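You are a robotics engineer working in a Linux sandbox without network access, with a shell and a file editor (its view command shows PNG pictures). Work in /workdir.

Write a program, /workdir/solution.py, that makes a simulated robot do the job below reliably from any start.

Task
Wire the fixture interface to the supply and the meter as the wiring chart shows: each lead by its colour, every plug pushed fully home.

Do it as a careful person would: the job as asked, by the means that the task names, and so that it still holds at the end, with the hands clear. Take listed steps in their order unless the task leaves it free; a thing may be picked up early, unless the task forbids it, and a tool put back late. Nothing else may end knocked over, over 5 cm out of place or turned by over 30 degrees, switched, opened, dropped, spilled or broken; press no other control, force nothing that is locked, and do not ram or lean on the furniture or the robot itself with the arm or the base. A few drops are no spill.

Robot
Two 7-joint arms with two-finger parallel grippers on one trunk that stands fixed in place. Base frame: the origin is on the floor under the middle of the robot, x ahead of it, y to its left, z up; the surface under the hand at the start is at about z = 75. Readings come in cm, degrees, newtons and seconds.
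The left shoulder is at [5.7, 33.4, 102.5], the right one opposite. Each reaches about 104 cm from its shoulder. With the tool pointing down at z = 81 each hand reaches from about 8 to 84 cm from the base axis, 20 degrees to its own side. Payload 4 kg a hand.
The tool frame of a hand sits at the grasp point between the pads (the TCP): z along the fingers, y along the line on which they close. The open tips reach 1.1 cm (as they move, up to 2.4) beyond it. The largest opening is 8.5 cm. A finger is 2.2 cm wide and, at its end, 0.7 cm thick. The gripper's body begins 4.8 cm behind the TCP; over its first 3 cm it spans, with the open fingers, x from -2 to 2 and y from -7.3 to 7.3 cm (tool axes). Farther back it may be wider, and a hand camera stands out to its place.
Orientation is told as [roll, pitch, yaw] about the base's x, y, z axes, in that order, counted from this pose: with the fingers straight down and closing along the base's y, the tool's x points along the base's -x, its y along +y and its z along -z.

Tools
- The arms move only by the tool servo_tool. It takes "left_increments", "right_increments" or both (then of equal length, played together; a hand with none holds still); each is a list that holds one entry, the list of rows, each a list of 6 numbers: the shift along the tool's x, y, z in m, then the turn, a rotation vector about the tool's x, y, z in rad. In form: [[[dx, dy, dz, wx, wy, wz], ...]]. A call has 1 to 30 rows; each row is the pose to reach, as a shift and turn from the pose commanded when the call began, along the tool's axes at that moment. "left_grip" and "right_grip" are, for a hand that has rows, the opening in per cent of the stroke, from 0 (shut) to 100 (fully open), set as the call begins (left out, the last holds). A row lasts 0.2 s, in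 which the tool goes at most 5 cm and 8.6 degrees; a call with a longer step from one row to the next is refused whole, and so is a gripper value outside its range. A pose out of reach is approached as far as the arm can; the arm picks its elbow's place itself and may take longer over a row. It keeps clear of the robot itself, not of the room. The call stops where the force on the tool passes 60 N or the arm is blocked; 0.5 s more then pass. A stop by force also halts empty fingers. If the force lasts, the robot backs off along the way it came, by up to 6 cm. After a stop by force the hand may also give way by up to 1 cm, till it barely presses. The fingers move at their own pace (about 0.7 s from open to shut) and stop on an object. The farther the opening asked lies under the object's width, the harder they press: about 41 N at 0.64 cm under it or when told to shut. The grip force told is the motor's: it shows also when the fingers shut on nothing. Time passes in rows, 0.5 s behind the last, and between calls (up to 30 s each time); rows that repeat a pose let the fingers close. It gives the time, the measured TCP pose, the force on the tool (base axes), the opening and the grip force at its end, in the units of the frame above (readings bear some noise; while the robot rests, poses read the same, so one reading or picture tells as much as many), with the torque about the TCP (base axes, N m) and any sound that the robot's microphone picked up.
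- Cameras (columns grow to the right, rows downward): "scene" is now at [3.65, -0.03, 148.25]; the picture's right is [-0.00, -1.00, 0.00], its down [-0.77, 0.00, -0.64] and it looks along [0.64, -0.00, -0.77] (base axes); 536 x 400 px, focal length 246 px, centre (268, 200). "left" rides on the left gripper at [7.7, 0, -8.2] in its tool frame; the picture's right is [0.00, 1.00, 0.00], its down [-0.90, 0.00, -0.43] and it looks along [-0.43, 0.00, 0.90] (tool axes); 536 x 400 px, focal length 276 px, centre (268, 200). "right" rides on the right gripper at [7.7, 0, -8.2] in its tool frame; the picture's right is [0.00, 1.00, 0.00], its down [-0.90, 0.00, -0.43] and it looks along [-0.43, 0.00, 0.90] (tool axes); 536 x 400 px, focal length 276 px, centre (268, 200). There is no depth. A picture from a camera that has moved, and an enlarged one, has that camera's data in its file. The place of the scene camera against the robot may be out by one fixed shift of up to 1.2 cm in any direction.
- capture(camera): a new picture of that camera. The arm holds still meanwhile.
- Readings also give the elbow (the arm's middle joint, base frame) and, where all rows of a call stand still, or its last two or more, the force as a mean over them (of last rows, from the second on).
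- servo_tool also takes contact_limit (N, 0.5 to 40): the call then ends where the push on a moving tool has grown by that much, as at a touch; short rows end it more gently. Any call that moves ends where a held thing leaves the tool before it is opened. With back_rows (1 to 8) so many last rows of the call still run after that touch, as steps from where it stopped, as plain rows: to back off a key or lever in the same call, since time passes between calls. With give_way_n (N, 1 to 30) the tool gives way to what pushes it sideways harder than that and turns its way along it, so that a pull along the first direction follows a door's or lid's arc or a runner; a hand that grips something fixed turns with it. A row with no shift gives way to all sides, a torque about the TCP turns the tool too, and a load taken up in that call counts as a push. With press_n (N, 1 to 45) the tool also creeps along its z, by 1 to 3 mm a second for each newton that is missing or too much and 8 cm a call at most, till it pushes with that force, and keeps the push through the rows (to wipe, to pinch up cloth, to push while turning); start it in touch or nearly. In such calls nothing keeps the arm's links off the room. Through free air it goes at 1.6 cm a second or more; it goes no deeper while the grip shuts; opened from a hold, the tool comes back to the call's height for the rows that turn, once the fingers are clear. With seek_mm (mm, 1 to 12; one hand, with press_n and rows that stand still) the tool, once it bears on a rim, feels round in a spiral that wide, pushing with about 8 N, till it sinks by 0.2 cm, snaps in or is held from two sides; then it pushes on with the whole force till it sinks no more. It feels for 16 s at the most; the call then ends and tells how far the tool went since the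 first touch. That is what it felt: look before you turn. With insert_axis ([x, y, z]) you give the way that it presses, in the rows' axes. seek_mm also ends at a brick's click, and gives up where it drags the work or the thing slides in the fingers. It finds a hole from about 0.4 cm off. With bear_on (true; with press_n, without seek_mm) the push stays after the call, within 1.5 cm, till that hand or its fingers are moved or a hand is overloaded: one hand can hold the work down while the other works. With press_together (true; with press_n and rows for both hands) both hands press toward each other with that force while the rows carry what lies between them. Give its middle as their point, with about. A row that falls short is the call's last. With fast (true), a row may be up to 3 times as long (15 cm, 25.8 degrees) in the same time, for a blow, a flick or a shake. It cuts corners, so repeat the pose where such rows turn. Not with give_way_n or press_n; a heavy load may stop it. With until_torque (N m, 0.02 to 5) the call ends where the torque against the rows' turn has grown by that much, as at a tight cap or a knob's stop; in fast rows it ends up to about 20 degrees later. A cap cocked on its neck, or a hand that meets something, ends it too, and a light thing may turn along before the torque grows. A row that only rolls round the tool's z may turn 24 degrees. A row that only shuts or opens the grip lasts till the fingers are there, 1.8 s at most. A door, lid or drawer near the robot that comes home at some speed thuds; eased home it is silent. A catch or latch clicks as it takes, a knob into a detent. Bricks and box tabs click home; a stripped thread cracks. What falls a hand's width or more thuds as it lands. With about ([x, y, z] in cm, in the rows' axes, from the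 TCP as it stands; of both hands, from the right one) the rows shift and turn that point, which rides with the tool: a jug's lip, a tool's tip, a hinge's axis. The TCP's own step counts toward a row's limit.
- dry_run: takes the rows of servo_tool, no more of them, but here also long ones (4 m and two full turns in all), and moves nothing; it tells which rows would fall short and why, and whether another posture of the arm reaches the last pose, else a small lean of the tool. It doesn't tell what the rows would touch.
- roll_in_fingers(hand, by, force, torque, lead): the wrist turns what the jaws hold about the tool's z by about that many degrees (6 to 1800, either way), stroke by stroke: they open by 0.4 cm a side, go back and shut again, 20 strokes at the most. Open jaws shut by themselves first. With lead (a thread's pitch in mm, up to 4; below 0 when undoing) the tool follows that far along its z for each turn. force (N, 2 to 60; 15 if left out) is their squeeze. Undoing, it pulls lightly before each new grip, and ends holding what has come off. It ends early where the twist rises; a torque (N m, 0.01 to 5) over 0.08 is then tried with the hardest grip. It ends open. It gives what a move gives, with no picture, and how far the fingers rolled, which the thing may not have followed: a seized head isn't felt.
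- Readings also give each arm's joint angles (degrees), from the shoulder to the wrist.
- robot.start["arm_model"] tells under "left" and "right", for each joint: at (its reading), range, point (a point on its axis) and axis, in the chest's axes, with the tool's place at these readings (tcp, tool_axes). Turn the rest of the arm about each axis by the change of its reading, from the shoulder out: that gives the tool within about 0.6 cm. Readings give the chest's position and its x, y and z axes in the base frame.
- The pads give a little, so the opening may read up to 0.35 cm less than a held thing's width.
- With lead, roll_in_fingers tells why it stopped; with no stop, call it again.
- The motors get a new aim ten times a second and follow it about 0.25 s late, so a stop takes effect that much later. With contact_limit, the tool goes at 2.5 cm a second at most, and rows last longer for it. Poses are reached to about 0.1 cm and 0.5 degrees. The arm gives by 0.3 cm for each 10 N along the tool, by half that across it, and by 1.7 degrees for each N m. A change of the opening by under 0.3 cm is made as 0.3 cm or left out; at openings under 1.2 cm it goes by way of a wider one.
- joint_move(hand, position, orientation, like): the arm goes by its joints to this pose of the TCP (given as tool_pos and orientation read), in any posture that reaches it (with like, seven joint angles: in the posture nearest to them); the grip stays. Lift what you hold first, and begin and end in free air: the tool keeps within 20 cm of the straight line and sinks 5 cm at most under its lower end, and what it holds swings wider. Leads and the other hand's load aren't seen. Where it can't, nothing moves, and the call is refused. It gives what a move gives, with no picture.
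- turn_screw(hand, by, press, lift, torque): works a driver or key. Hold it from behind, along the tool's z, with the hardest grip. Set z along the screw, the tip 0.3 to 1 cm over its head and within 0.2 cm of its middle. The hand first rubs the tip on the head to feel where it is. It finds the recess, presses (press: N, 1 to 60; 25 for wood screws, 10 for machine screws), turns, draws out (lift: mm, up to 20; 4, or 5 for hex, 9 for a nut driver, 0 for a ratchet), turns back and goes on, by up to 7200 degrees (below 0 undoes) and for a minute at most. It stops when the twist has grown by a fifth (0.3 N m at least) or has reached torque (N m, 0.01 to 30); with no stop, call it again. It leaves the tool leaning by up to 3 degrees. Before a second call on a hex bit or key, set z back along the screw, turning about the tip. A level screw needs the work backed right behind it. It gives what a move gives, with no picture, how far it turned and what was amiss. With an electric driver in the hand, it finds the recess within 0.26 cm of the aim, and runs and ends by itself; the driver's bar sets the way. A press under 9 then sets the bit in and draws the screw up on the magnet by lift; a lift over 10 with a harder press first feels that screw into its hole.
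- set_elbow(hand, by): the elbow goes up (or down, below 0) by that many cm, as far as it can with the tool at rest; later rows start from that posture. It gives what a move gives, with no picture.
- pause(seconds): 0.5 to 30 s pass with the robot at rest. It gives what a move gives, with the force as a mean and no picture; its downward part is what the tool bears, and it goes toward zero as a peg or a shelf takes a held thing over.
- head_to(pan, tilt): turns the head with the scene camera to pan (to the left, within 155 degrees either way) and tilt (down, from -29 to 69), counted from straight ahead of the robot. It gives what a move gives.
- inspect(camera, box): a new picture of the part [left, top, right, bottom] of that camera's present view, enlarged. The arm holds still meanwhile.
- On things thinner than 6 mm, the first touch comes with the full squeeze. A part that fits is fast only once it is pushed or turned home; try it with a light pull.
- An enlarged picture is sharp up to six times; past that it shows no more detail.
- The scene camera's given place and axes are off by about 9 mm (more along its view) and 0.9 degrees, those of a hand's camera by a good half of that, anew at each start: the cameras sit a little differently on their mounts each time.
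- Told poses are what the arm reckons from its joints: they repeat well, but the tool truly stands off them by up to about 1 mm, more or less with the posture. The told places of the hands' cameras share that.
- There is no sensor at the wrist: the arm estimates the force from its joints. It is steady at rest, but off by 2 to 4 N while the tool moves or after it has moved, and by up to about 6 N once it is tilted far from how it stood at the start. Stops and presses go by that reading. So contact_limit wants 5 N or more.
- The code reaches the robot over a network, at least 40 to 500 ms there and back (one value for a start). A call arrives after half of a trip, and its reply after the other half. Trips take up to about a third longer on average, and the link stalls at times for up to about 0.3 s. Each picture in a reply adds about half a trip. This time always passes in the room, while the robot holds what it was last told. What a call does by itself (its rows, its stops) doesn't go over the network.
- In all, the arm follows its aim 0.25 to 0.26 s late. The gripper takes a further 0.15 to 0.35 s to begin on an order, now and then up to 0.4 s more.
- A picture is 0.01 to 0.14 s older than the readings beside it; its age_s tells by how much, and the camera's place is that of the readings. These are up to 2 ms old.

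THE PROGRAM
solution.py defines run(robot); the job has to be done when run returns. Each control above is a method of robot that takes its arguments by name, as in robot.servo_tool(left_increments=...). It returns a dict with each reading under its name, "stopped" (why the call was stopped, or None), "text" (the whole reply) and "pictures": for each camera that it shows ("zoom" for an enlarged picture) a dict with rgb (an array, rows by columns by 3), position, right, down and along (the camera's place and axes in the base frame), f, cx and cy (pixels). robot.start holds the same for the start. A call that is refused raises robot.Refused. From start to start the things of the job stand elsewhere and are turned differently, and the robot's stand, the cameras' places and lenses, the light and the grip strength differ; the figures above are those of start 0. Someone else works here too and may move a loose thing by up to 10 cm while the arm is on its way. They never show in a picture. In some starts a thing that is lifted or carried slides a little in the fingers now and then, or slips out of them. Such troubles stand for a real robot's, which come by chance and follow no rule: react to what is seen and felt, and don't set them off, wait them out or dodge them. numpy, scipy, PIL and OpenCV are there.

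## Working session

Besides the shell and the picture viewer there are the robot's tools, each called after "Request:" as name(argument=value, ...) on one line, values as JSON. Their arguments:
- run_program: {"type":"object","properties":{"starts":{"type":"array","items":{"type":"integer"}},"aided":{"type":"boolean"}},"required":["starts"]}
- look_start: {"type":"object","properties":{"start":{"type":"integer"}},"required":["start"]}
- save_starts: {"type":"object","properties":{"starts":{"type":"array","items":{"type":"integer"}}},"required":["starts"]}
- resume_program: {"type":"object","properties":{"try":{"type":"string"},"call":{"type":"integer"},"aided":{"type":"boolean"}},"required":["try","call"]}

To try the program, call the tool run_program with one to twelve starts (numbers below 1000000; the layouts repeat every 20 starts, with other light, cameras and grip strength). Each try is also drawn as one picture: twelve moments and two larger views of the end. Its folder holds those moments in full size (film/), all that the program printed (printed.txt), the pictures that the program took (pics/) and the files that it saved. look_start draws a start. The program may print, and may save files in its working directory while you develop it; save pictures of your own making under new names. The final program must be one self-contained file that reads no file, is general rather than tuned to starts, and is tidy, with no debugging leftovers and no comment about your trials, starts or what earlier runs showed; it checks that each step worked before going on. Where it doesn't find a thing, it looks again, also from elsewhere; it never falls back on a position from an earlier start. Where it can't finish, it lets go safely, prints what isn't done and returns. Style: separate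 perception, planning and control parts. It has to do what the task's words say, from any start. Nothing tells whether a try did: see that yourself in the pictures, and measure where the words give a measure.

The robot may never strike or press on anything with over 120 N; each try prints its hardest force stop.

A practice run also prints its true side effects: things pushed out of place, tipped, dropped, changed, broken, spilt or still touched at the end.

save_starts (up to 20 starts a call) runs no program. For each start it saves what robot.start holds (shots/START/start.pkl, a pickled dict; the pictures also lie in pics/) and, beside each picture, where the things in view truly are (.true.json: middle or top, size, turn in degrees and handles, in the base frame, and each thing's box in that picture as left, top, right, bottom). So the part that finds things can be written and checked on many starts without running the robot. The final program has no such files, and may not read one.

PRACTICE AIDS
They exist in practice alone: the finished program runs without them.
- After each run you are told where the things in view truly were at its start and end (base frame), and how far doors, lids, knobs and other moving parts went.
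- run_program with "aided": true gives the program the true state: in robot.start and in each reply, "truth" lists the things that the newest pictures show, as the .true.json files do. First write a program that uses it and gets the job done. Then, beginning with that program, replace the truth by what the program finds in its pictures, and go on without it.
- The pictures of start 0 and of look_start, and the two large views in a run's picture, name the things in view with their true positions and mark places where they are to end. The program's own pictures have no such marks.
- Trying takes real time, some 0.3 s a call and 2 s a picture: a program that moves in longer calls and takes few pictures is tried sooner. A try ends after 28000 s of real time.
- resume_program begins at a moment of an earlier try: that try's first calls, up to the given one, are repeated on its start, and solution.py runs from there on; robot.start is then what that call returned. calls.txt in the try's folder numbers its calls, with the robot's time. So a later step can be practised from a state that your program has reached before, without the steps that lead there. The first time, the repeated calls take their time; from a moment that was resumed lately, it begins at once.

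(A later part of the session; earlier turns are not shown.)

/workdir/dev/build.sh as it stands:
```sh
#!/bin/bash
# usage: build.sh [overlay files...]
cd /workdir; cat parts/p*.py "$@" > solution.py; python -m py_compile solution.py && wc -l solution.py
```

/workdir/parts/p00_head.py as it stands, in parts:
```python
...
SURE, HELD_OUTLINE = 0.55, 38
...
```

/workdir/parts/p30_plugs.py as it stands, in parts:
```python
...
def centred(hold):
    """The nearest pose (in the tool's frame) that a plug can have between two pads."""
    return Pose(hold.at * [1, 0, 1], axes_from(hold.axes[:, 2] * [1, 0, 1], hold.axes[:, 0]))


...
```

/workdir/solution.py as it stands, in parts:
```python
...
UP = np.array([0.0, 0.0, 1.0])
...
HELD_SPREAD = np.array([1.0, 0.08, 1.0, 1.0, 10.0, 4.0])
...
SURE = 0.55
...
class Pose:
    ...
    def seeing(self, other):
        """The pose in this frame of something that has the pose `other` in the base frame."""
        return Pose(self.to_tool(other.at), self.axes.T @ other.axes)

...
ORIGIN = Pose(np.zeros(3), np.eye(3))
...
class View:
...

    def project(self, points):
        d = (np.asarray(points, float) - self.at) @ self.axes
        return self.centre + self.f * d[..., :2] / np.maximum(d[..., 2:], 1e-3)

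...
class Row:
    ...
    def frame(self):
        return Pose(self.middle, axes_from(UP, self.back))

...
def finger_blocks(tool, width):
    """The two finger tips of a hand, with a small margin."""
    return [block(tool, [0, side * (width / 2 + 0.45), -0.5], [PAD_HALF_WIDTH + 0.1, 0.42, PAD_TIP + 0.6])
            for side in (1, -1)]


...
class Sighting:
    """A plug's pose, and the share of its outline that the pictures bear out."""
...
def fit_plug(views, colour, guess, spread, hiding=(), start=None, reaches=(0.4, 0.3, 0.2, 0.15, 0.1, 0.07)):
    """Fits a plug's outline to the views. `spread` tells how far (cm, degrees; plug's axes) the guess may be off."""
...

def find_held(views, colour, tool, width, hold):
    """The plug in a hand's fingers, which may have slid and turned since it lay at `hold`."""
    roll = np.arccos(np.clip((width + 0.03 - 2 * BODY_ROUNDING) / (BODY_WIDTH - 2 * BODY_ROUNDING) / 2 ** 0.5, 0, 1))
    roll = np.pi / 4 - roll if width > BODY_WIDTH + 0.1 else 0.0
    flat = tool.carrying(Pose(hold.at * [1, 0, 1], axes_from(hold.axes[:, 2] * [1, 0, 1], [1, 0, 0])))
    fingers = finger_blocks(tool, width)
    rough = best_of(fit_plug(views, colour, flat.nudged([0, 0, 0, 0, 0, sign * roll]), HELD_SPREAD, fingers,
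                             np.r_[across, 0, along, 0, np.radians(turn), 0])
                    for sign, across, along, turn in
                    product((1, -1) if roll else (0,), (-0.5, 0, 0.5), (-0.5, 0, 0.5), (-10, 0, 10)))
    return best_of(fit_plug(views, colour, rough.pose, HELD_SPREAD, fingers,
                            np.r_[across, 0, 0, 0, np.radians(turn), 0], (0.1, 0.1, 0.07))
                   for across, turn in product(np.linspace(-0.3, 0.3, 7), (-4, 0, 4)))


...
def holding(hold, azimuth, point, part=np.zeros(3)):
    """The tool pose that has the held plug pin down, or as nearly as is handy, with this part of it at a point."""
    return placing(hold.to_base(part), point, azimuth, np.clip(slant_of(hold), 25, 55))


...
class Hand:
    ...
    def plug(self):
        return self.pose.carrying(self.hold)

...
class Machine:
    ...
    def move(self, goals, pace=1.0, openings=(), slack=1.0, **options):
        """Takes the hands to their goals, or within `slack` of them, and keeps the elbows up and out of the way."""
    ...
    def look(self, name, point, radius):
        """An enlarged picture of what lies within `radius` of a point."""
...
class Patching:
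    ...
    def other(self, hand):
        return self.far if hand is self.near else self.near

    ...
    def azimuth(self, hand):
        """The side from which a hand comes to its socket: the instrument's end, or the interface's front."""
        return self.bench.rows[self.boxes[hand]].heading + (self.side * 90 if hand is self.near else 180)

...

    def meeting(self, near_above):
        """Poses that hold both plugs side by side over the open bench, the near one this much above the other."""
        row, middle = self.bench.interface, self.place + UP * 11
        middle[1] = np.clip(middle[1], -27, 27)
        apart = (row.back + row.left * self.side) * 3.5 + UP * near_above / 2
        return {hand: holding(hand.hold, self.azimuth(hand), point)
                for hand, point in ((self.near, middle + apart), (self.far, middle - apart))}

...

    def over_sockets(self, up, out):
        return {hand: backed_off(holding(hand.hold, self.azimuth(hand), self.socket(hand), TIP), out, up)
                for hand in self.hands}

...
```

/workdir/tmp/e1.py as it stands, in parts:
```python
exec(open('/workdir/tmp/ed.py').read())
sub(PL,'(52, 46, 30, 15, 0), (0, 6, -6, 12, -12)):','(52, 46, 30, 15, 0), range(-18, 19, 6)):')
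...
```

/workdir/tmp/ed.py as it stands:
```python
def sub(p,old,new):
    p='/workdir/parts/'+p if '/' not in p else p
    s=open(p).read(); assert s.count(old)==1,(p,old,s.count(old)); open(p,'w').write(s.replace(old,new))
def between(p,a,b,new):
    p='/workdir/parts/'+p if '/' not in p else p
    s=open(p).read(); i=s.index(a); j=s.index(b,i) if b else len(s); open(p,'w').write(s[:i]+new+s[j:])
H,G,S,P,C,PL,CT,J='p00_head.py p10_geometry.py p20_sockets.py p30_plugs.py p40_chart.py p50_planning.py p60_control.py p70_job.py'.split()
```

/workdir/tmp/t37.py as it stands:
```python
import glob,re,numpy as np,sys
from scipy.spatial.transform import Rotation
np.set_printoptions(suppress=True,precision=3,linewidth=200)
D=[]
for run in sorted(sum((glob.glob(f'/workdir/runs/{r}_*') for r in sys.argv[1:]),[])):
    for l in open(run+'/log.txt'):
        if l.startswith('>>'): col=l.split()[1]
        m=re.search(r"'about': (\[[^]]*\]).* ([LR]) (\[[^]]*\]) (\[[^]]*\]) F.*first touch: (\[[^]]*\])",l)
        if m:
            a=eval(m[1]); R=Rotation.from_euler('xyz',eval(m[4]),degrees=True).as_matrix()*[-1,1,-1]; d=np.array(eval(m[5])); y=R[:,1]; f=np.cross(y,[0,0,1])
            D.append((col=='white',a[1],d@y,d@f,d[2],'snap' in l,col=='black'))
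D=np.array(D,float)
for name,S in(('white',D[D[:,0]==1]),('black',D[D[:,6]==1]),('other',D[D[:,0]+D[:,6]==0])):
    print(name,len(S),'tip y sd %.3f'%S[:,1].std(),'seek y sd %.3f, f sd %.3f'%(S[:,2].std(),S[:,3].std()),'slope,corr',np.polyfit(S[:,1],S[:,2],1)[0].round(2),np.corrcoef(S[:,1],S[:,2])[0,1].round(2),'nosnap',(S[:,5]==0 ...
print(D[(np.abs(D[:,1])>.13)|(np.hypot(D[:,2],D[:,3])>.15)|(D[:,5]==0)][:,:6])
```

View /workdir/tmp/a.png

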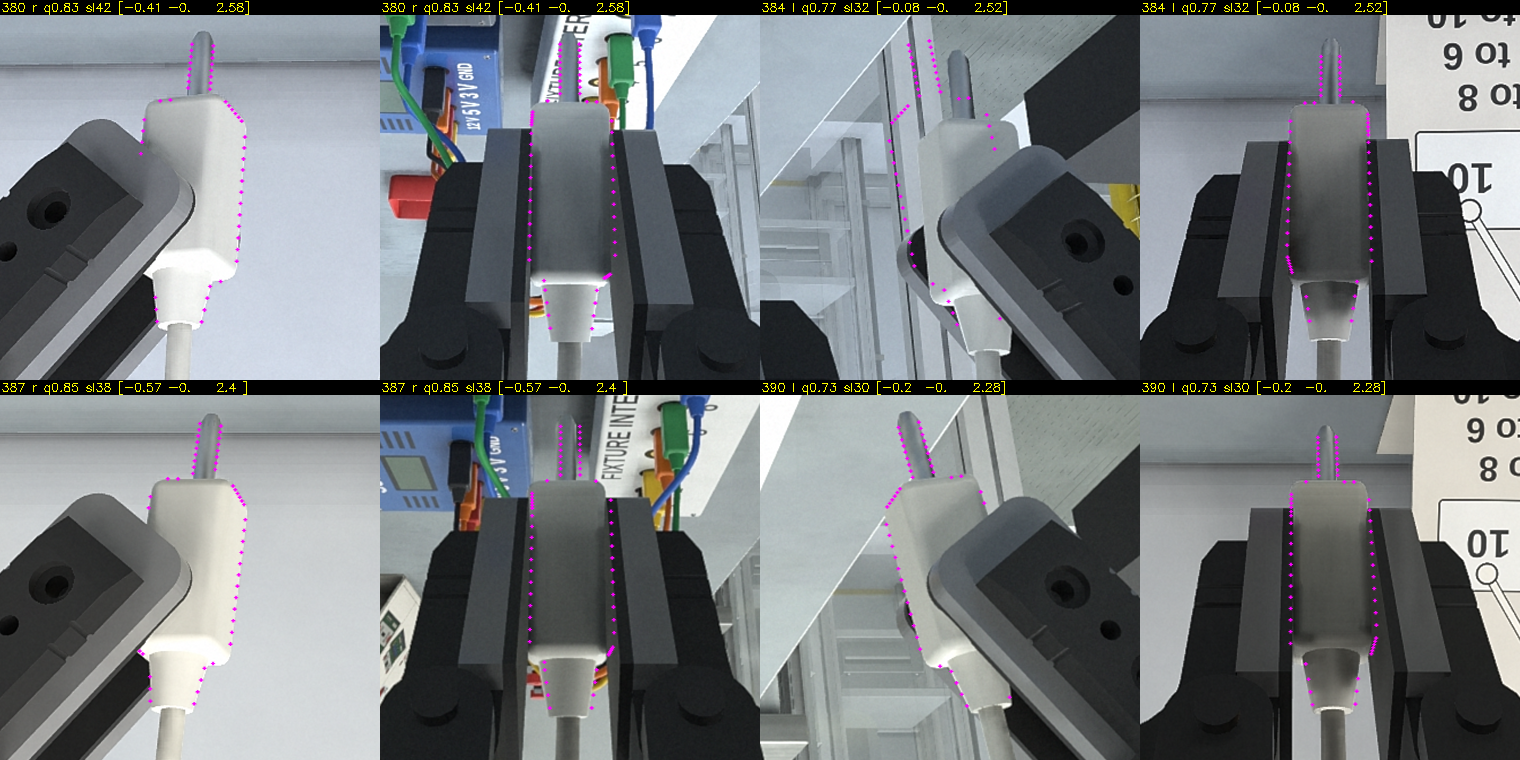

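```bash
cd /workdir && cat dev/trace.py dev/log.py && python - <<'EOF'
exec(open('/workdir/tmp/ed.py').read())
sub(G,'''    def project(self, points):
''','''    def in_frame(self, frame):
        """The same view with its camera's place counted in another frame."""
        view, pose = copy(self), frame.seeing(Pose(self.at, self.axes))
        view.at, view.axes = pose.at, pose.axes
        return view

    def project(self, points):
''')
between(P,'def find_held(','    roll = np.arccos(np.clip((width','''def find_held(views, colour, width, hold):
    """The plug in a hand's fingers, which may have slid and turned since it lay at `hold`; all in the tool's frame."""
    def fit(guess, across, along, turn, **options):
        seen = fit_plug(views, colour, guess, HELD_SPREAD, finger_blocks(ORIGIN, width),
                        np.r_[across, 0, along, 0, np.radians(turn), 0], least=HELD_OUTLINE, **options)
        return Sighting(centred(seen.pose), seen.quality)

''')
between(J,'    def meeting(self','    def over_sockets(','''    def meeting(self, near_above, gap=7.0):
        """Poses that hold both plugs side by side over the open bench, the near one this much above the other."""
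        row, middle = self.bench.interface, self.place + UP * 11
        middle[1] = np.clip(middle[1], -27, 27)
        apart = ((row.back + row.left * self.side) * gap + UP * near_above) / 2
        return {hand: holding(hand.hold, self.azimuth(hand), point)
                for hand, point in ((self.near, middle + apart), (self.far, middle - apart))}

    def measure_hold(self, shown):
        """A hand shows its plug from the side to the other's camera; tells whether it was seen how the plug lies.

        A white plug is easily confused with what lies behind it, so it has to be seen against two backgrounds.
        """
        machine, views, needed = self.machine, [], 4 if self.colour == "white" else 2
        for drop, gap in ((3.6, 7), (5.5, 10), (1.6, 7), (7.0, 9)):
            machine.move(self.meeting(-drop if shown is self.near else drop, gap), pace=0.7, slack=2.5)
            views += [machine.look(hand.name, shown.plug.at, 3.8).in_frame(shown.pose)
                      for hand in (self.other(shown), shown)]
            if len(views) >= needed:
                seen = find_held(views[-needed:], self.colour, shown.width, shown.hold)
                if seen.quality > SURE + 0.05:
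                    shown.hold = seen.pose
                    return True
        return False

''')
EOF
dev/build.sh dev/log.py dev/trace.py && cp solution.py tmp/sol_050.py; df -h /workdir | tail -1
```

```text
def _trace():
    G=globals(); S={}
    def near_truth(colour,pose):
        T=[t for t in (S['spy'].truth or []) if t['name']==colour+' patch plug']
        if not T or pose is None: return ''
        t=min(T,key=lambda t:np.linalg.norm(t['centre']-pose.at)); return f"err {pose.to_base([0,0,0.29])-t['centre']} tilt {t['tilt']}"
    depth=[0]
    def wrapfit(name):
        fn=G[name]
        def w(*a,**k):
            depth[0]+=1; t=time.process_time()
            try: r=fn(*a,**k)
            finally: depth[0]-=1
            if depth[0]==0:
                for s in (r if isinstance(r,list) else [r])[:3]:
                    log('   FIT',name,[x for x in a if isinstance(x,str)][0],'q%.2f'%s.quality,*(() if s.pose is None else (s.pose.at,'tilt %.1f az %.0f'%(np.degrees(np.arccos(np.clip(-s.pose.axes[2,2],-1,1))),azimuth_of(s.pose.axes[:,2 if abs(s.pose.axes[2,2])<.7 else 0])),near_truth([x for x in a if isinstance(x,str)][0],s.pose))),'cpu %.1f'%(time.process_time()-t))
            return r
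        G[name]=w
    for n in ('fit_plug','find_lying','find_resting','find_hanging','fit_hanging','find_held','find_seated'): wrapfit(n)
    def wrapm(name):
        fn=getattr(Patching,name)
        def w(self,*a,**k):
            log('>>',self.colour,name,*[getattr(x,'name','') for x in a]); old=S['spy'].tag; S['spy'].tag=self.colour+'_'+name.replace('_','')
            try: r=fn(self,*a,**k)
            except Setback as e: log('SETBACK',name,e); raise
            finally: S['spy'].tag=old
            if name in('measure_hold','catch','pick_up'): log('   HOLD',*[f"{h.name} {h.hold.at} slant {slant_of(h.hold):.1f} w {h.width} ready {ready_for_socket(self.bench,h.hold,self.socket(h),self.azimuth(h))}" for h in (a or [self.near if name=='pick_up' else self.far])])
            if name=='see_protrusion': log('   PROUD',a[0].name,r if r is None else round(r,2))
            return r
        setattr(Patching,name,w)
    for n,f in list(vars(Patching).items()):
        if n in('pick_up','search','hoist','let_hang','watch_hanging','catch','measure_hold','push_home','plug_in','regroup','lay_down','come_over_sockets','see_protrusion','grip_standing','free_spot','give_up'): wrapm(n)
    rd=Machine.rock_down
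    def rock_down(m,h,s):
        log('   ROCK',h.name); r=rd(m,h,s); log('   ROCKED',r); return r
    Machine.rock_down=rock_down
    co=Patching.come_over_sockets
    def cos_(self):
        co(self); log('   AIMERR',*[h.pose.at-g.at for h,g in self.over_sockets(.6,0).items()])
    Patching.come_over_sockets=cos_
    sv=G['survey']
    def survey(m):
        S['spy'].extra=lambda:dict(mounts=m.faults,holds={h.name:(h.hold.at,h.hold.axes) for h in m.hands.values() if h.hold})
        b=sv(m); log('SURVEY',[(r.middle,round(float(r.heading),1)) for r in b.rows.values()],[(x[:3],np.degrees(x[3:])) for x in m.faults.values()])
        pickle.dump((m.faults,[(k,r.middle,r.heading,r.count) for k,r in b.rows.items()]),open('survey.pk','wb')); return b
    G['survey']=survey
    rp=G['ranked_picks']
    def ranked_picks(b,h,found):
        r=rp(b,h,found); log('   PICKS',np.round([p for _,p in found],1),[(p.at[:2],k) for p,k in r[:2]]); return r
    G['ranked_picks']=ranked_picks
    tr=G['track_row']
    def track_row(view,rows,box,free):
        t=time.process_time(); r=tr(view,rows,box,free); S0=rows[box].sockets()[free]; rings=find_rings(view,rows[box].middle,(13,13+rows[box].count*1.7)); D=cdist(S0,rings[:,:3]) if len(rings) else np.full((len(S0),1),9.); ok=D.min(1)<.5
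        log('   TRACK',box,'MOVED %s %.1f'%(r.middle-rows[box].middle,r.heading-rows[box].heading) if r is not rows[box] else 'same',f'{ok.sum()}/{len(free)}',*(((rings[D.argmin(1)][ok,:3]-S0[ok]).mean(0)[:2],'min %.2f'%rings[D.argmin(1)][ok,3].min()) if ok.any() else ()),'false',rings[cdist(rings[:,:3],all_sockets(rows)).min(1)>.8,3][:2],'cpu %.1f'%(time.process_time()-t)); return r
    G['track_row']=track_row
    nh=G['not_home']
    def not_home(m,b,leads):
        S['spy'].tag='final'; r=nh(m,b,leads); log('FINAL done',len(leads),'not home',[l.colour for l in r]); return r
    G['not_home']=not_home
    run0=G['run']
    def run(robot):
        S['spy']=Spy(robot); (G.get('dev_run') or run0)(S['spy'])
    G['run']=run
_trace()

# ---- development overlay -------------------------------------------------
import builtins, pickle, time
np.set_printoptions(suppress=True, precision=2, linewidth=220)
def log(*a):
    with open('log.txt','a') as f: builtins.print(*a,file=f)
class Spy:
    def __init__(s,robot):
        s.r=robot; s.start=robot.start; s.Refused=robot.Refused; s.n=0; s.last=dict(robot.start); s.tag=''; s.extra=lambda:None; s.t0=time.time(); s.truth=robot.start.get('truth')
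        if len(s.start.get('pictures') or {})<3: s.start=dict(s.start,pictures={c:robot.capture(camera=c)['pictures'][c] for c in('scene','left','right')})
    def __getattr__(s,name):
        fn=getattr(s.r,name)
        def call(**kw):
            s.n+=1
            try: rep=fn(**kw)
            except s.r.Refused as e:
                log(s.n,'REFUSED',name,e); raise
            s.last.update(rep)
            if rep.get('truth') is not None: s.truth=rep['truth']
            if name in('capture','inspect'):
                pic=dict(list(rep['pictures'].values())[0]); fn_=f"{s.n:03d}_{s.tag}_{kw['camera']}"
                cv2.imwrite(fn_+'.png',pic.pop('rgb')[...,::-1])
                pickle.dump(dict(pic=pic,camera=kw['camera'],truth=rep.get('truth'),extra=s.extra(),read={k:v for k,v in s.last.items() if k not in('pictures','arm_model','truth','text')}),open(fn_+'.pkl','wb'))
                log(s.n,'PIC',fn_)
            elif name=='dry_run': log(s.n,'DRY',{k:v for k,v in rep.items() if k not in ('truth','pictures','text') and not k.startswith(('left_','right_','chest','head'))},rep['text'][:400].replace('\n',' | '))
            else:
                hs=[h for h in('left','right') if h+'_increments' in kw or kw.get('hand')==h]
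                txt=[l for l in rep['text'].split('\n') if not l.startswith(('time','left_','right_','chest','head'))]
                log(s.n,name[:5],'t',rep.get('time'),'r%d'%(time.time()-s.t0),{k:(round(v,1) if isinstance(v,float) else v) for k,v in kw.items() if 'incre' not in k and k not in('insert_axis','like','position','orientation')} or '',*[f"{h[0].upper()} {rep[h+'_tool_pos']} {rep[h+'_orientation']} F{rep[h+'_force']} w{rep[h+'_width']}/{rep[h+'_gripper_force']:.0f} J{[int(j) for j in rep[h+'_joint angles']]}".replace(', ',',') for h in hs],' | '.join(txt)[:420])
            return rep
        return call
1848 solution.py
/dev/vda        252G  9.3G   72G  12% /
```

Request:
run_program(starts=[80,82,83,84,85,86,87,89,91,92,93,94])

```text
start 80: the program ran to its end; ended at 1088 s after 450 calls; force stops 0; side effects: none; picture: runs/050_start80/film.png
truly, at the start (base frame, cm): yellow patch lead middle [71.4, 40.5, 75.3]; yellow patch plug middle [67.6, 32.4, 75.6], turned 169.0 degrees; yellow patch plug middle [71.8, 31.6, 75.6], turned 169.0 degrees; red patch lead middle [50.2, 37.8, 75.3]; red patch plug middle [47.6, 29.2, 75.6], turned 177.0 degrees; red patch plug middle [51.8, 29.0, 75.6], turned 177.0 degrees; orange patch lead middle [77.1, 39.1, 75.3]; orange patch plug middle [75.6, 30.3, 75.6], turned -176.0 degrees; orange patch plug middle [79.8, 30.6, 75.6], turned -176.0 degrees; black patch lead middle [57.0, 37.7, 75.3]; black patch plug middle [58.2, 28.9, 75.6], turned -159.0 degrees; black patch plug middle [62.1, 30.4, 75.6], turned -159.0 degrees; blue patch lead middle [70.7, -29.2, 75.3]; blue patch plug middle [67.5, -20.8, 75.6], turned 7.0 degrees; blue patch plug middle [71.6, -20.3, 75.6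], turned 7.0 degrees; green patch lead middle [49.1, -32.2, 75.4]
truly, at the end (base frame, cm): yellow patch lead middle [67.1, 12.1, 86.9]; yellow patch plug middle [71.5, 18.1, 80.9], turned 0.0 degrees; yellow patch plug middle [59.5, 12.5, 80.9], turned 89.0 degrees; red patch lead middle [65.0, 13.9, 87.5]; red patch plug middle [71.5, 14.7, 80.9], turned -1.0 degrees; red patch plug middle [59.5, 19.3, 80.9], turned 88.0 degrees; orange patch lead middle [67.3, 4.9, 85.7]; orange patch plug middle [71.5, 11.3, 80.9], turned -1.0 degrees; orange patch plug middle [59.5, 5.7, 80.9], turned 89.0 degrees; black patch lead middle [66.1, 12.4, 87.7]; black patch plug middle [59.5, 15.9, 80.9], turned 89.0 degrees; black patch plug middle [71.5, 7.9, 80.9], turned -1.0 degrees; blue patch lead middle [64.7, 1.0, 86.4]; blue patch plug middle [70.3, -1.6, 80.9], turned -174.0 degrees; blue patch plug middle [59.5, -4.5, 80.9], turned 90.0 degrees; green patch lead middle [66.8, 1.5, 87.3]
All leads are in and home.

start 82: the program ran to its end; ended at 1026 s after 466 calls; force stops 0; side effects: none; picture: runs/050_start82/film.png
truly, at the start (base frame, cm): yellow patch lead middle [66.5, 32.0, 75.3]; yellow patch plug middle [66.1, 23.1, 75.6], turned -168.0 degrees; yellow patch plug middle [70.2, 23.9, 75.6], turned -168.0 degrees; red patch lead middle [51.4, 29.9, 75.3]; red patch plug middle [49.0, 21.3, 75.6], turned 178.0 degrees; red patch plug middle [53.2, 21.1, 75.6], turned 178.0 degrees; orange patch lead middle [81.5, 26.5, 75.3]; orange patch plug middle [82.6, 17.6, 75.6], turned -159.0 degrees; orange patch plug middle [86.5, 19.1, 75.6], turned -160.0 degrees; black patch lead middle [57.9, 25.1, 75.3]; black patch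 plug middle [56.8, 16.3, 75.6], turned -174.0 degrees; black patch plug middle [60.9, 16.7, 75.6], turned -174.0 degrees; blue patch lead middle [69.0, -37.6, 75.3]; blue patch plug middle [68.1, -28.7, 75.6], turned -8.0 degrees; blue patch plug middle [72.3, -29.2, 75.6], turned -8.0 degrees; green patch lead middle [50.3, -27.9, 75.3]
truly, at the end (base frame, cm): yellow patch lead middle [66.9, 3.0, 87.0]; yellow patch plug middle [70.4, 9.5, 80.9], turned 6.0 degrees; yellow patch plug middle [59.5, 2.5, 80.9], turned 90.0 degrees; red patch lead middle [65.0, 7.4, 88.6]; red patch plug middle [59.5, 9.3, 80.9], turned 90.0 degrees; red patch plug middle [70.8, 6.1, 80.9], turned 6.0 degrees; orange patch lead middle [67.3, -3.9, 86.6]; orange patch plug middle [71.2, 2.7, 80.9], turned 6.0 degrees; orange patch plug middle [59.5, -4.3, 80.9], turned 90.0 degrees; black patch lead middle [65.6, 2.4, 88.2]; black patch plug middle [59.5, 5.9, 80.9], turned 91.0 degrees; black patch plug middle [71.7, -0.7, 80.9], turned 6.0 degrees; blue patch lead middle [64.3, -11.4, 88.6]; blue patch plug middle [59.5, -14.5, 80.9], turned 90.0 degrees; blue patch plug middle [69.9, -9.9, 80.9], turned 177.0 degrees; green patch lead middle [66.3, -7.4, 87.4]
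All leads are in and home.

start 83: the program ran to its end; ended at 942 s after 460 calls; force stops 0; side effects: none; picture: runs/050_start83/film.png
truly, at the start (base frame, cm): yellow patch lead middle [63.3, 26.2, 75.3]; yellow patch plug middle [60.7, 17.7, 75.6], turned 177.0 degrees; yellow patch plug middle [64.8, 17.4, 75.6], turned 177.0 degrees; red patch lead middle [45.8, 21.0, 75.3]; red patch plug middle [43.2, 12.5, 75.6], turned 177.0 degrees; red patch plug middle [47.4, 12.2, 75.6], turned 177.0 degrees; orange patch lead middle [68.8, 30.1, 75.3]; orange patch plug middle [69.4, 21.1, 75.6], turned -162.0 degrees; orange patch plug middle [73.4, 22.4, 75.6], turned -162.0 degrees; black patch lead middle [53.1, 30.0, 75.3]; black patch plug middle [52.8, 21.1, 75.6], turned -169.0 degrees; black patch plug middle [56.9, 21.9, 75.6], turned -169.0 degrees; blue patch lead middle [66.6, -40.9, 75.3]; blue patch plug middle [61.4, -33.6, 75.6], turned 22.0 degrees; blue patch plug middle [65.3, -32.0, 75.6], turned 22.0 degrees; green patch lead middle [40.8, -38.8, 75.3]
truly, at the end (base frame, cm): yellow patch lead middle [61.6, 3.6, 87.4]; yellow patch plug middle [65.3, 10.1, 80.9], turned -1.0 degrees; yellow patch plug middle [54.5, 2.5, 80.9], turned 90.0 degrees; red patch lead middle [59.7, 4.9, 87.9]; red patch plug middle [65.3, 6.7, 80.9], turned -1.0 degrees; orange patch lead middle [59.7, -1.1, 88.6]; orange patch plug middle [54.5, -4.3, 80.9], turned 91.0 degrees; orange patch plug middle [65.3, 3.3, 80.9], turned -1.0 degrees; black patch lead middle [60.3, 3.3, 88.2]; black patch plug middle [54.5, 5.9, 80.9], turned 90.0 degrees; black patch plug middle [65.2, -0.1, 80.9], turned -1.0 degrees; blue patch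 lead middle [60.1, -8.5, 86.2]; blue patch plug middle [66.6, -10.1, 80.9], turned -180.0 degrees; blue patch plug middle [54.5, -14.5, 80.9], turned 91.0 degrees; green patch lead middle [60.2, -10.2, 88.6]; green patch plug middle [54.5, -7.7, 80.9], turned 89.0 degrees
All leads are in and home.

start 84: the program ran to its end; ended at 993 s after 450 calls; force stops 0; side effects: none; picture: runs/050_start84/film.png
truly, at the start (base frame, cm): yellow patch lead middle [60.5, 34.6, 75.3]; yellow patch plug middle [58.5, 25.9, 75.6], turned -179.0 degrees; yellow patch plug middle [62.7, 25.9, 75.6], turned -179.0 degrees; red patch lead middle [43.9, 30.9, 75.3]; red patch plug middle [40.0, 22.9, 75.6], turned 168.0 degrees; red patch plug middle [44.1, 22.0, 75.6], turned 168.0 degrees; orange patch lead middle [68.2, 33.0, 75.3]; orange patch plug middle [65.8, 24.4, 75.6], turned 178.0 degrees; orange patch plug middle [70.0, 24.2, 75.6], turned 178.0 degrees; black patch lead middle [50.2, 35.5, 75.3]; black patch plug middle [50.1, 26.6, 75.6], turned -167.0 degrees; black patch plug middle [54.2, 27.5, 75.6], turned -168.0 degrees; blue patch lead middle [61.4, -34.8, 75.3]; blue patch plug middle [56.7, -27.1, 75.6], turned 18.0 degrees; blue patch plug middle [60.7, -25.9, 75.6], turned 18.0 degrees; green patch lead middle [41.6, -34.8, 75.3]
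truly, at the end (base frame, cm): yellow patch lead middle [55.3, 9.7, 88.6]; yellow patch plug middle [49.5, 7.5, 80.9], turned 91.0 degrees; yellow patch plug middle [61.5, 13.1, 80.9], turned -1.0 degrees; red patch lead middle [55.3, 11.8, 88.4]; red patch plug middle [49.5, 14.3, 80.9], turned 91.0 degrees; red patch plug middle [61.5, 9.7, 80.9], turned -1.0 degrees; orange patch lead middle [55.2, 3.2, 88.6]; orange patch plug middle [49.5, 0.7, 80.9], turned 90.0 degrees; orange patch plug middle [61.5, 6.3, 80.9], turned -1.0 degrees; black patch lead middle [55.5, 6.7, 88.1]; black patch plug middle [49.5, 10.9, 80.9], turned 90.0 degrees; black patch plug middle [61.5, 2.9, 80.9], turned -1.0 degrees; blue patch lead middle [54.2, -4.1, 85.9]; blue patch plug middle [59.1, -7.4, 80.9], turned -179.0 degrees; blue patch plug middle [49.5, -9.5, 80.9], turned 90.0 degrees; green patch lead middle [54.3, -5.7, 88.7]
All leads are in and home.

start 85: the program ran to its end; ended at 857 s after 475 calls; force stops 0; side effects: none; picture: runs/050_start85/film.png
truly, at the start (base frame, cm): yellow patch lead middle [55.5, 31.8, 75.3]; yellow patch plug middle [51.5, 23.8, 75.6], turned 167.0 degrees; yellow patch plug middle [55.6, 22.9, 75.6], turned 167.0 degrees; red patch lead middle [39.7, 31.8, 75.3]; red patch plug middle [36.0, 23.7, 75.6], turned 169.0 degrees; red patch plug middle [40.1, 22.9, 75.6], turned 169.0 degrees; orange patch lead middle [61.7, 27.3, 75.3]; orange patch plug middle [64.1, 18.7, 75.6], turned -150.0 degrees; orange patch plug middle [67.7, 20.7, 75.6], turned -150.0 degrees; black patch lead middle [45.5, 31.3, 75.3]; black patch plug middle [43.7, 22.5, 75.6], turned -178.0 degrees; black patch plug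 middle [47.9, 22.7, 75.6], turned -178.0 degrees; blue patch lead middle [52.3, -39.6, 75.3]; blue patch plug middle [51.2, -30.7, 75.6], turned -7.0 degrees; blue patch plug middle [55.4, -31.2, 75.6], turned -7.0 degrees; green patch lead middle [32.4, -41.9, 75.3]
truly, at the end (base frame, cm): yellow patch lead middle [52.0, 2.5, 87.0]; yellow patch plug middle [55.9, 8.6, 80.9], turned 6.0 degrees; yellow patch plug middle [44.5, 2.5, 80.9], turned 89.0 degrees; red patch lead middle [50.3, 6.9, 88.5]; red patch plug middle [44.5, 9.3, 80.9], turned 89.0 degrees; red patch plug middle [56.3, 5.3, 80.9], turned 6.0 degrees; orange patch lead middle [52.3, -4.4, 86.7]; orange patch plug middle [56.7, 1.9, 80.9], turned 5.0 degrees; orange patch plug middle [44.5, -4.3, 80.9], turned 90.0 degrees; black patch lead middle [50.9, 2.0, 88.1]; black patch plug middle [44.5, 5.9, 80.9], turned 90.0 degrees; black patch plug middle [57.1, -1.5, 80.9], turned 5.0 degrees; blue patch lead middle [49.9, -11.9, 88.5]; blue patch plug middle [44.5, -14.5, 80.9], turned 91.0 degrees; blue patch plug middle [55.9, -10.5, 80.9], turned 175.0 degrees; green patch lead middle [49.9, -10.0, 88.8]
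All leads are in and home.

start 86: the program ran to its end; ended at 1005 s after 476 calls; force stops 0; side effects: none; picture: runs/050_start86/film.png
truly, at the start (base frame, cm): yellow patch lead middle [66.4, 41.0, 75.3]; yellow patch plug middle [67.3, 32.1, 75.6], turned -160.0 degrees; yellow patch plug middle [71.3, 33.6, 75.6], turned -160.0 degrees; red patch lead middle [54.5, 40.0, 75.3]; red patch plug middle [51.0, 31.8, 75.6], turned 171.0 degrees; red patch plug middle [55.1, 31.1, 75.6], turned 171.0 degrees; orange patch lead middle [79.7, 37.3, 75.3]; orange patch plug middle [76.3, 29.1, 75.6], turned 172.0 degrees; orange patch plug middle [80.5, 28.4, 75.6], turned 172.0 degrees; black patch lead middle [60.1, 37.1, 75.3]; black patch plug middle [58.8, 28.2, 75.6], turned -176.0 degrees; black patch plug middle [63.0, 28.6, 75.6], turned -176.0 degrees; blue patch lead middle [68.8, -30.5, 75.3]; blue patch plug middle [68.1, -21.5, 75.6], turned -9.0 degrees; blue patch plug middle [72.2, -22.2, 75.6], turned -9.0 degrees; green patch lead middle [51.0, -33.2, 75.3]
truly, at the end (base frame, cm): yellow patch lead middle [66.5, 13.5, 87.3]; yellow patch plug middle [69.7, 20.2, 80.9], turned -1.0 degrees; yellow patch plug middle [59.5, 12.5, 80.9], turned 89.0 degrees; red patch lead middle [64.2, 17.4, 88.8]; red patch plug middle [59.5, 19.3, 80.9], turned 90.0 degrees; red patch plug middle [69.7, 16.8, 80.9], turned 0.0 degrees; orange patch lead middle [66.4, 6.8, 87.5]; orange patch plug middle [69.7, 13.4, 80.9], turned 0.0 degrees; orange patch plug middle [59.5, 5.7, 80.9], turned 89.0 degrees; black patch lead middle [64.3, 12.5, 88.6]; black patch plug middle [59.5, 15.9, 80.9], turned 90.0 degrees; black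 patch plug middle [69.7, 10.0, 80.9], turned -1.0 degrees; blue patch lead middle [64.2, -1.5, 88.7]; blue patch plug middle [59.5, -4.5, 80.9], turned 90.0 degrees; blue patch plug middle [69.7, 0.3, 80.9], turned -174.0 degrees; green patch lead middle [64.4, 0.4, 88.8]
All leads are in and home.

start 87: the program ran to its end; ended at 909 s after 463 calls; force stops 0; side effects: none; picture: runs/050_start87/film.png
truly, at the start (base frame, cm): yellow patch lead middle [68.8, 26.7, 75.3]; yellow patch plug middle [66.2, 18.2, 75.6], turned 176.0 degrees; yellow patch plug middle [70.4, 17.9, 75.6], turned 176.0 degrees; red patch lead middle [56.0, 24.6, 75.3]; red patch plug middle [50.7, 17.5, 75.6], turned 156.0 degrees; red patch plug middle [54.5, 15.8, 75.6], turned 159.0 degrees; orange patch lead middle [80.0, 25.2, 75.3]; orange patch plug middle [76.8, 16.9, 75.6], turned 173.0 degrees; orange patch plug middle [81.0, 16.4, 75.6], turned 173.0 degrees; black patch lead middle [61.0, 20.0, 75.3]; black patch plug middle [59.1, 11.3, 75.6], turned -179.0 degrees; black patch plug middle [63.3, 11.4, 75.6], turned -179.0 degrees; blue patch lead middle [71.8, -46.1, 75.3]; blue patch plug middle [67.8, -38.0, 75.6], turned 12.0 degrees; blue patch plug middle [71.9, -37.1, 75.6], turned 12.0 degrees; green patch lead middle [49.3, -33.5, 75.3]
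truly, at the end (base frame, cm): yellow patch lead middle [64.3, 1.0, 88.6]; yellow patch plug middle [59.5, -2.5, 80.9], turned 90.0 degrees; yellow patch plug middle [70.1, 4.9, 80.9], turned -2.0 degrees; red patch lead middle [64.4, -0.3, 87.8]; red patch plug middle [70.0, 1.5, 80.9], turned -2.0 degrees; red patch plug middle [59.5, 4.3, 80.9], turned 89.0 degrees; orange patch lead middle [66.8, -8.6, 86.8]; orange patch plug middle [69.9, -1.9, 80.9], turned -2.0 degrees; orange patch plug middle [59.5, -9.3, 80.9], turned 89.0 degrees; black patch lead middle [65.0, -1.8, 88.3]; black patch plug middle [59.5, 0.9, 80.9], turned 89.0 degrees; black patch plug middle [69.8, -5.3, 80.9], turned -3.0 degrees; blue patch lead middle [64.1, -14.2, 88.2]; blue patch plug middle [69.8, -14.0, 80.9], turned 177.0 degrees; blue patch plug middle [59.5, -19.5, 80.9], turned 91.0 degrees; green patch lead middle [66.2, -12.0, 87.6]
All leads are in and home.

start 89: the program ran to its end; ended at 877 s after 462 calls; force stops 0; side effects: none; picture: runs/050_start89/film.png
truly, at the start (base frame, cm): yellow patch lead middle [54.4, 30.9, 75.3]; yellow patch plug middle [51.7, 22.4, 75.6], turned 176.0 degrees; yellow patch plug middle [55.9, 22.2, 75.6], turned 176.0 degrees; red patch lead middle [36.9, 33.8, 75.3]; red patch plug middle [32.8, 25.9, 75.6], turned 166.0 degrees; red patch plug middle [36.9, 24.9, 75.6], turned 166.0 degrees; orange patch lead middle [68.9, 28.0, 75.3]; orange patch plug middle [69.8, 19.2, 75.6], turned -160.0 degrees; orange patch plug middle [73.8, 20.6, 75.6], turned -160.0 degrees; black patch lead middle [43.3, 35.2, 75.3]; black patch plug middle [43.5, 26.3, 75.6], turned -165.0 degrees; black patch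 plug middle [47.6, 27.3, 75.6], turned -165.0 degrees; blue patch lead middle [52.4, -37.8, 75.3]; blue patch plug middle [52.0, -28.8, 75.6], turned -10.0 degrees; blue patch plug middle [56.1, -29.7, 75.6], turned -12.0 degrees; green patch lead middle [39.0, -32.5, 75.3]
truly, at the end (base frame, cm): yellow patch lead middle [49.6, 9.7, 88.8]; yellow patch plug middle [44.5, 7.5, 80.9], turned 90.0 degrees; yellow patch plug middle [55.0, 13.6, 80.9], turned 4.0 degrees; red patch lead middle [49.7, 12.0, 88.5]; red patch plug middle [44.5, 14.3, 80.9], turned 90.0 degrees; red patch plug middle [55.2, 10.2, 80.9], turned 3.0 degrees; orange patch lead middle [52.0, 0.2, 85.7]; orange patch plug middle [55.5, 6.9, 80.9], turned 4.0 degrees; orange patch plug middle [44.5, 0.7, 80.9], turned 89.0 degrees; black patch lead middle [50.1, 6.8, 88.3]; black patch plug middle [44.5, 10.9, 80.9], turned 90.0 degrees; black patch plug middle [55.7, 3.5, 80.9], turned 4.0 degrees; blue patch lead middle [49.9, -3.5, 86.2]; blue patch plug middle [56.1, -5.2, 80.9], turned -179.0 degrees; blue patch plug middle [44.5, -9.5, 80.9], turned 90.0 degrees; green patch lead middle [50.0, -5.1, 88.6]
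All leads are in and home.

start 91: the program ran to its end; ended at 913 s after 462 calls; force stops 0; side effects: none; picture: runs/050_start91/film.png
truly, at the start (base frame, cm): yellow patch lead middle [52.2, 29.3, 75.3]; yellow patch plug middle [50.8, 20.5, 75.6], turned -175.0 degrees; yellow patch plug middle [55.0, 20.8, 75.6], turned -175.0 degrees; red patch lead middle [35.6, 27.5, 75.3]; red patch plug middle [32.8, 19.1, 75.6], turned 175.0 degrees; red patch plug middle [37.0, 18.7, 75.6], turned 175.0 degrees; orange patch lead middle [60.8, 28.4, 75.3]; orange patch plug middle [60.9, 19.4, 75.6], turned -165.0 degrees; orange patch plug middle [64.9, 20.5, 75.6], turned -165.0 degrees; black patch lead middle [45.4, 27.4, 75.3]; black patch plug middle [41.5, 19.4, 75.6], turned 167.0 degrees; black patch plug middle [45.6, 18.5, 75.6], turned 167.0 degrees; blue patch lead middle [55.5, -42.0, 75.3]; blue patch plug middle [52.9, -33.4, 75.6], turned 3.0 degrees; blue patch plug middle [57.1, -33.2, 75.6], turned 3.0 degrees; green patch lead middle [32.0, -35.3, 75.3]
truly, at the end (base frame, cm): yellow patch lead middle [49.4, 6.3, 88.8]; yellow patch plug middle [44.5, 2.5, 80.9], turned 90.0 degrees; yellow patch plug middle [55.1, 9.9, 80.9], turned -5.0 degrees; red patch lead middle [49.4, 7.4, 88.4]; red patch plug middle [44.5, 9.3, 80.9], turned 90.0 degrees; red patch plug middle [54.8, 6.5, 80.9], turned -6.0 degrees; orange patch lead middle [51.3, -3.4, 87.4]; orange patch plug middle [54.5, 3.1, 80.9], turned -5.0 degrees; orange patch plug middle [44.5, -4.3, 80.9], turned 90.0 degrees; black patch lead middle [49.3, 2.7, 88.6]; black patch plug middle [44.5, 5.9, 80.9], turned 90.0 degrees; black patch plug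 middle [54.2, -0.3, 80.9], turned -6.0 degrees; blue patch lead middle [49.1, -12.0, 88.7]; blue patch plug middle [44.5, -14.5, 80.9], turned 90.0 degrees; blue patch plug middle [54.8, -11.2, 80.9], turned -172.0 degrees; green patch lead middle [49.5, -10.8, 88.8]
All leads are in and home.

start 92: the program ran to its end; ended at 929 s after 456 calls; force stops 0; side effects: none; picture: runs/050_start92/film.png
truly, at the start (base frame, cm): yellow patch lead middle [62.6, 28.8, 75.3]; yellow patch plug middle [62.0, 19.9, 75.6], turned -170.0 degrees; yellow patch plug middle [66.1, 20.6, 75.6], turned -170.0 degrees; red patch lead middle [41.8, 29.5, 75.3]; red patch plug middle [43.5, 20.8, 75.6], turned -156.0 degrees; red patch plug middle [47.3, 22.5, 75.6], turned -156.0 degrees; orange patch lead middle [72.7, 27.8, 75.3]; orange patch plug middle [70.7, 19.1, 75.6], turned -179.0 degrees; orange patch plug middle [74.9, 19.2, 75.6], turned -179.0 degrees; black patch lead middle [54.3, 25.8, 75.3]; black patch plug middle [53.9, 16.9, 75.6], turned -169.0 degrees; black patch plug middle [58.0, 17.7, 75.6], turned -169.0 degrees; blue patch lead middle [62.9, -38.7, 75.3]; blue patch plug middle [61.5, -29.9, 75.6], turned -5.0 degrees; blue patch plug middle [65.7, -30.2, 75.6], turned -5.0 degrees; green patch lead middle [46.1, -36.1, 75.3]
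truly, at the end (base frame, cm): yellow patch lead middle [61.9, 3.3, 87.2]; yellow patch plug middle [66.0, 9.8, 80.9], turned -8.0 degrees; yellow patch plug middle [54.5, 2.5, 80.9], turned 89.0 degrees; red patch lead middle [59.7, 7.7, 88.7]; red patch plug middle [54.5, 9.3, 80.9], turned 90.0 degrees; red patch plug middle [65.6, 6.5, 80.9], turned -9.0 degrees; orange patch lead middle [61.7, -3.6, 87.1]; orange patch plug middle [65.2, 3.1, 80.9], turned -8.0 degrees; orange patch plug middle [54.5, -4.3, 80.9], turned 89.0 degrees; black patch lead middle [59.3, 2.5, 88.6]; black patch plug middle [54.5, 5.9, 80.9], turned 90.0 degrees; black patch plug middle [64.8, -0.3, 80.9], turned -8.0 degrees; blue patch lead middle [60.2, -12.5, 88.6]; blue patch plug middle [54.5, -14.5, 80.9], turned 90.0 degrees; blue patch plug middle [65.9, -11.3, 80.9], turned -180.0 degrees; green patch lead middle [61.9, -8.3, 87.2]
All leads are in and home.

start 93: the program ran to its end; ended at 909 s after 453 calls; force stops 0; side effects: none; picture: runs/050_start93/film.png
truly, at the start (base frame, cm): yellow patch lead middle [59.6, 31.3, 75.3]; yellow patch plug middle [56.4, 23.0, 75.6], turned 173.0 degrees; yellow patch plug middle [60.6, 22.5, 75.6], turned 173.0 degrees; red patch lead middle [40.2, 27.0, 75.3]; red patch plug middle [40.8, 18.1, 75.6], turned -162.0 degrees; red patch plug middle [44.8, 19.4, 75.6], turned -162.0 degrees; orange patch lead middle [72.3, 29.8, 75.3]; orange patch plug middle [67.6, 22.2, 75.6], turned 162.0 degrees; orange patch plug middle [71.6, 20.9, 75.6], turned 162.0 degrees; black patch lead middle [50.3, 25.2, 75.3]; black patch plug middle [48.7, 16.4, 75.6], turned -177.0 degrees; black patch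 plug middle [52.9, 16.6, 75.6], turned -177.0 degrees; blue patch lead middle [58.3, -39.9, 75.3]; blue patch plug middle [56.2, -31.2, 75.6], turned 0.0 degrees; blue patch plug middle [60.4, -31.2, 75.6], turned 0.0 degrees; green patch lead middle [37.2, -38.8, 75.3]
truly, at the end (base frame, cm): yellow patch lead middle [57.2, 2.3, 86.9]; yellow patch plug middle [61.9, 8.3, 80.9], turned 0.0 degrees; yellow patch plug middle [49.5, 2.5, 80.9], turned 90.0 degrees; red patch lead middle [55.6, 7.1, 88.4]; red patch plug middle [49.5, 9.3, 80.9], turned 90.0 degrees; red patch plug middle [61.9, 4.9, 80.9], turned -1.0 degrees; orange patch lead middle [57.2, -4.5, 86.9]; orange patch plug middle [61.9, 1.5, 80.9], turned -1.0 degrees; orange patch plug middle [49.5, -4.3, 80.9], turned 89.0 degrees; black patch lead middle [55.7, 1.8, 88.1]; black patch plug middle [49.5, 5.9, 80.9], turned 90.0 degrees; black patch plug middle [61.8, -1.9, 80.9], turned -1.0 degrees; blue patch lead middle [54.6, -12.2, 88.6]; blue patch plug middle [49.5, -14.5, 80.9], turned 90.0 degrees; blue patch plug middle [60.5, -11.3, 80.9], turned -174.0 degrees; green patch lead middle [55.0, -10.7, 88.7]
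All leads are in and home.

start 94: the program ran to its end; ended at 977 s after 450 calls; force stops 0; side effects: none; picture: runs/050_start94/film.png
truly, at the start (base frame, cm): yellow patch lead middle [62.1, 36.1, 75.3]; yellow patch plug middle [58.1, 28.1, 75.6], turned 167.0 degrees; yellow patch plug middle [62.1, 27.2, 75.6], turned 167.0 degrees; red patch lead middle [36.5, 32.3, 75.3]; red patch plug middle [38.5, 23.6, 75.6], turned -153.0 degrees; red patch plug middle [42.3, 25.5, 75.6], turned -153.0 degrees; orange patch lead middle [69.5, 35.7, 75.3]; orange patch plug middle [66.0, 27.5, 75.6], turned 171.0 degrees; orange patch plug middle [70.1, 26.8, 75.6], turned 171.0 degrees; black patch lead middle [53.1, 35.4, 75.3]; black patch plug middle [49.1, 27.4, 75.6], turned 167.0 degrees; black patch plug middle [53.2, 26.5, 75.6], turned 167.0 degrees; blue patch lead middle [59.7, -37.1, 75.3]; blue patch plug middle [56.0, -28.9, 75.6], turned 10.0 degrees; blue patch plug middle [60.1, -28.2, 75.6], turned 10.0 degrees; green patch lead middle [39.2, -25.8, 75.3]
truly, at the end (base frame, cm): yellow patch lead middle [55.4, 10.1, 88.6]; yellow patch plug middle [49.5, 7.5, 80.9], turned 90.0 degrees; yellow patch plug middle [61.8, 13.3, 80.9], turned -1.0 degrees; red patch lead middle [55.5, 12.1, 88.4]; red patch plug middle [49.5, 14.3, 80.9], turned 91.0 degrees; red patch plug middle [61.7, 9.9, 80.9], turned -1.0 degrees; orange patch lead middle [57.1, 0.4, 86.9]; orange patch plug middle [61.7, 6.5, 80.9], turned -1.0 degrees; orange patch plug middle [49.5, 0.7, 80.9], turned 90.0 degrees; black patch lead middle [55.5, 6.8, 88.2]; black patch plug middle [49.5, 10.9, 80.9], turned 90.0 degrees; black patch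 plug middle [61.6, 3.1, 80.9], turned -2.0 degrees; blue patch lead middle [53.7, -7.0, 88.8]; blue patch plug middle [49.5, -9.5, 80.9], turned 90.0 degrees; blue patch plug middle [59.0, -6.2, 80.9], turned -178.0 degrees; green patch lead middle [56.1, -3.4, 87.7]
All leads are in and home.
```

```bash
cd /workdir; python dev/sum.py runs/050_* | cut -c1-330; python tmp/t37.py 050; grep -h "FIT find_held white" runs/050_*/log.txt | awk '{print $4}' | sort | tr '\n' ' '
```

```text
== 050_start80 | bla l38 r36 P P | ora l39 r37 P P | red l39 r37 P P | yel l38 r38 P P | blu r38 l39 P P | gre r39 l38 P P | whi r39 l38 P P | pur r38 l38 P P  FINAL done 8 not home []  grip 26 elbows 14 short 0 t ('1084.9', '939')
== 050_start82 | bla l40 r38 P P | ora l39 r37 P P | red l42 r37 P P | yel l38 r37 PNOSNAP z0.74q.86 ROCKT P | blu r38 l37 P P | gre r36 l38 P P | whi r38 l37 P P | pur r39 l37 P P  FINAL done 8 not home []  grip 24 elbows 14 short 1 t ('1024.3', '939')
== 050_start83 | bla l38 r37q.75 P P | ora l38 r34 P P | red pick('0', '46', '0') l44 r38 P P | yel l38 r38 P P | blu r45 l36 P P | gre pick('0', '46', '6') r45 l37 P P | whi r38 l38 P P | pur r38 l53 P P  FINAL done 8 not home []  grip 41 elbows 12 short 1 t ('940.5', '875')
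== 050_start84 | bla l38 r37 P P | ora l38 r37 P P | red l38 r36 P P | yel l39 r37 P P | blu r38 l38 P P | gre r38 l37 P P | whi r38 l36q.74 P P | pur r38 l37 P P  FINAL done 8 not home []  grip 36 elbows 12 short 0 t ('991.0', '877')
== 050_start85 | bla l39 r37 P P | ora l38 r38 P P | red l39 r38 P P | yel l38 r37 P P | blu r39 l37 P P | gre pick('0', '46', '6') r48 l36 P P | whi r42 l38 P P | pur r39 l37 P P  FINAL done 8 not home []  grip 33 elbows 14 short 2 t ('856.2', '852')
== 050_start86 | bla l39 r37 P P | ora pick('0', '46', '12') l46 r38 P P | red l38 r37 P P | yel l38 r38 P P | blu r38 l37 P P | gre r38 l38 P P | whi pick('0', '15', '-12') LET_HANGr r38 l38 P P | pur r38 l36 P P  FINAL done 8 not home []  grip 32 elbows 12 short 1 t ('1005.2', '936')
== 050_start87 | bla l42 r37 P P | ora pick('0', '52', '6') l38 r38 P P | red l38 r38 P P | yel l38 r37 P P | blu pick('0', '46', '-6') r47 l39 P P | gre r38 l38 P P | whi pick('0', '46', '0') r47 l37 P P | pur r38 l37 P P  FINAL done 8 not home []  grip 28 elbows 14 short 2 t ('907.6', '879')
== 050_start89 | bla l38 r36 P P | ora l39 r38 P P | red l38 r38 P P | yel l38 r37 P P | blu r38 l38 P P | gre r39 l37 P P | whi r39 l38 P P(0.22) | pur r39 l37 P P  FINAL done 8 not home []  grip 34 elbows 9 short 0 t ('876.5', '863')
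== 050_start91 | bla l38 r37 P P | ora l38 r37 P P | red pick('0', '52', '-6') l39 r36 P P | yel l39 r37 P P | blu r38 l37 P P | gre pick('0', '46', '-12') r45 l37 P P | whi r38 l36 P P | pur pick('0', '52', '6') r39 l37 P P  FINAL done 8 not home []  grip 29 elbows 11 short 0 t ('912.3', '882')
== 050_start92 | bla l35 r37 P P | ora l38 r38 P P | red pick('0', '46', '-6') l44 r37 P P | yel l38 r38 P P | blu r42 l37 P P | gre r38 l38 P P | whi r39 l38 P P | pur r38 l37 P P(0.20)  FINAL done 8 not home []  grip 35 elbows 14 short 1 t ('928.0', '861')
== 050_start93 | bla l38 r38q.73 P P | ora l38 r37 P P | red pick('0', '46', '-6') l44 r37 P P | yel l38 r38 P P | blu r39 l37 P P | gre pick('0', '52', '6') r39 l37 P P | whi r39 l38 P P | pur r38 l36 P P  FINAL done 8 not home []  grip 42 elbows 13 short 1 t ('908.4', '860')
== 050_start94 | bla l38 r37 P P | ora l38 r38 P P | red pick('0', '46', '-12') l43 r39 P P | yel l39 r39 P P | blu r39 l36 P P | gre pick('0', '46', '6') r45 l37 P P | whi r39 l38 P P z0.12q.53 | pur r38 l38 P P  FINAL done 8 not home []  grip 38 elbows 13 short 0 t ('975.1', '880')
 ** On entry to DLASCL parameter number  4 had an illegal value
 ** On entry to DLASCL parameter number  4 had an illegal value
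 ** On entry to DLASCL parameter number  4 had an illegal value
 ** On entry to DLASCL parameter number  4 had an illegal value
 ** On entry to DLASCL parameter number  5 had an illegal value
 ** On entry to DLASCL parameter number  4 had an illegal value
q0.74 q0.76 q0.78 q0.78 q0.79 q0.79 q0.80 q0.81 q0.82 q0.82 q0.83 q0.83 q0.83 q0.84 q0.84 q0.85 q0.85 q0.85 q0.85 q0.86 q0.86 q0.88 q0.88 q0.92 
numpy/lib/_polynomial_impl.py:674: RuntimeWarning: invalid value encountered in divide
  lhs /= scale
Traceback (most recent call last):
  File "/workdir/tmp/t37.py", line 14, in <module>
    print(name,len(S),'tip y sd %.3f'%S[:,1].std(),'seek y sd %.3f, f sd %.3f'%(S[:,2].std(),S[:,3].std()),'slope,corr',np.polyfit(S[:,1],S[:,2],1)[0].round(2),np.corrcoef(S[:,1],S[:,2])[0,1].round(2),'nosnap',(S[:,5]==0).sum())
                                                                                                                        ~~~~~~~~~~^^^^^^^^^^^^^^^^^
numpy.linalg.LinAlgError: SVD did not converge in Linear Least Squares
```

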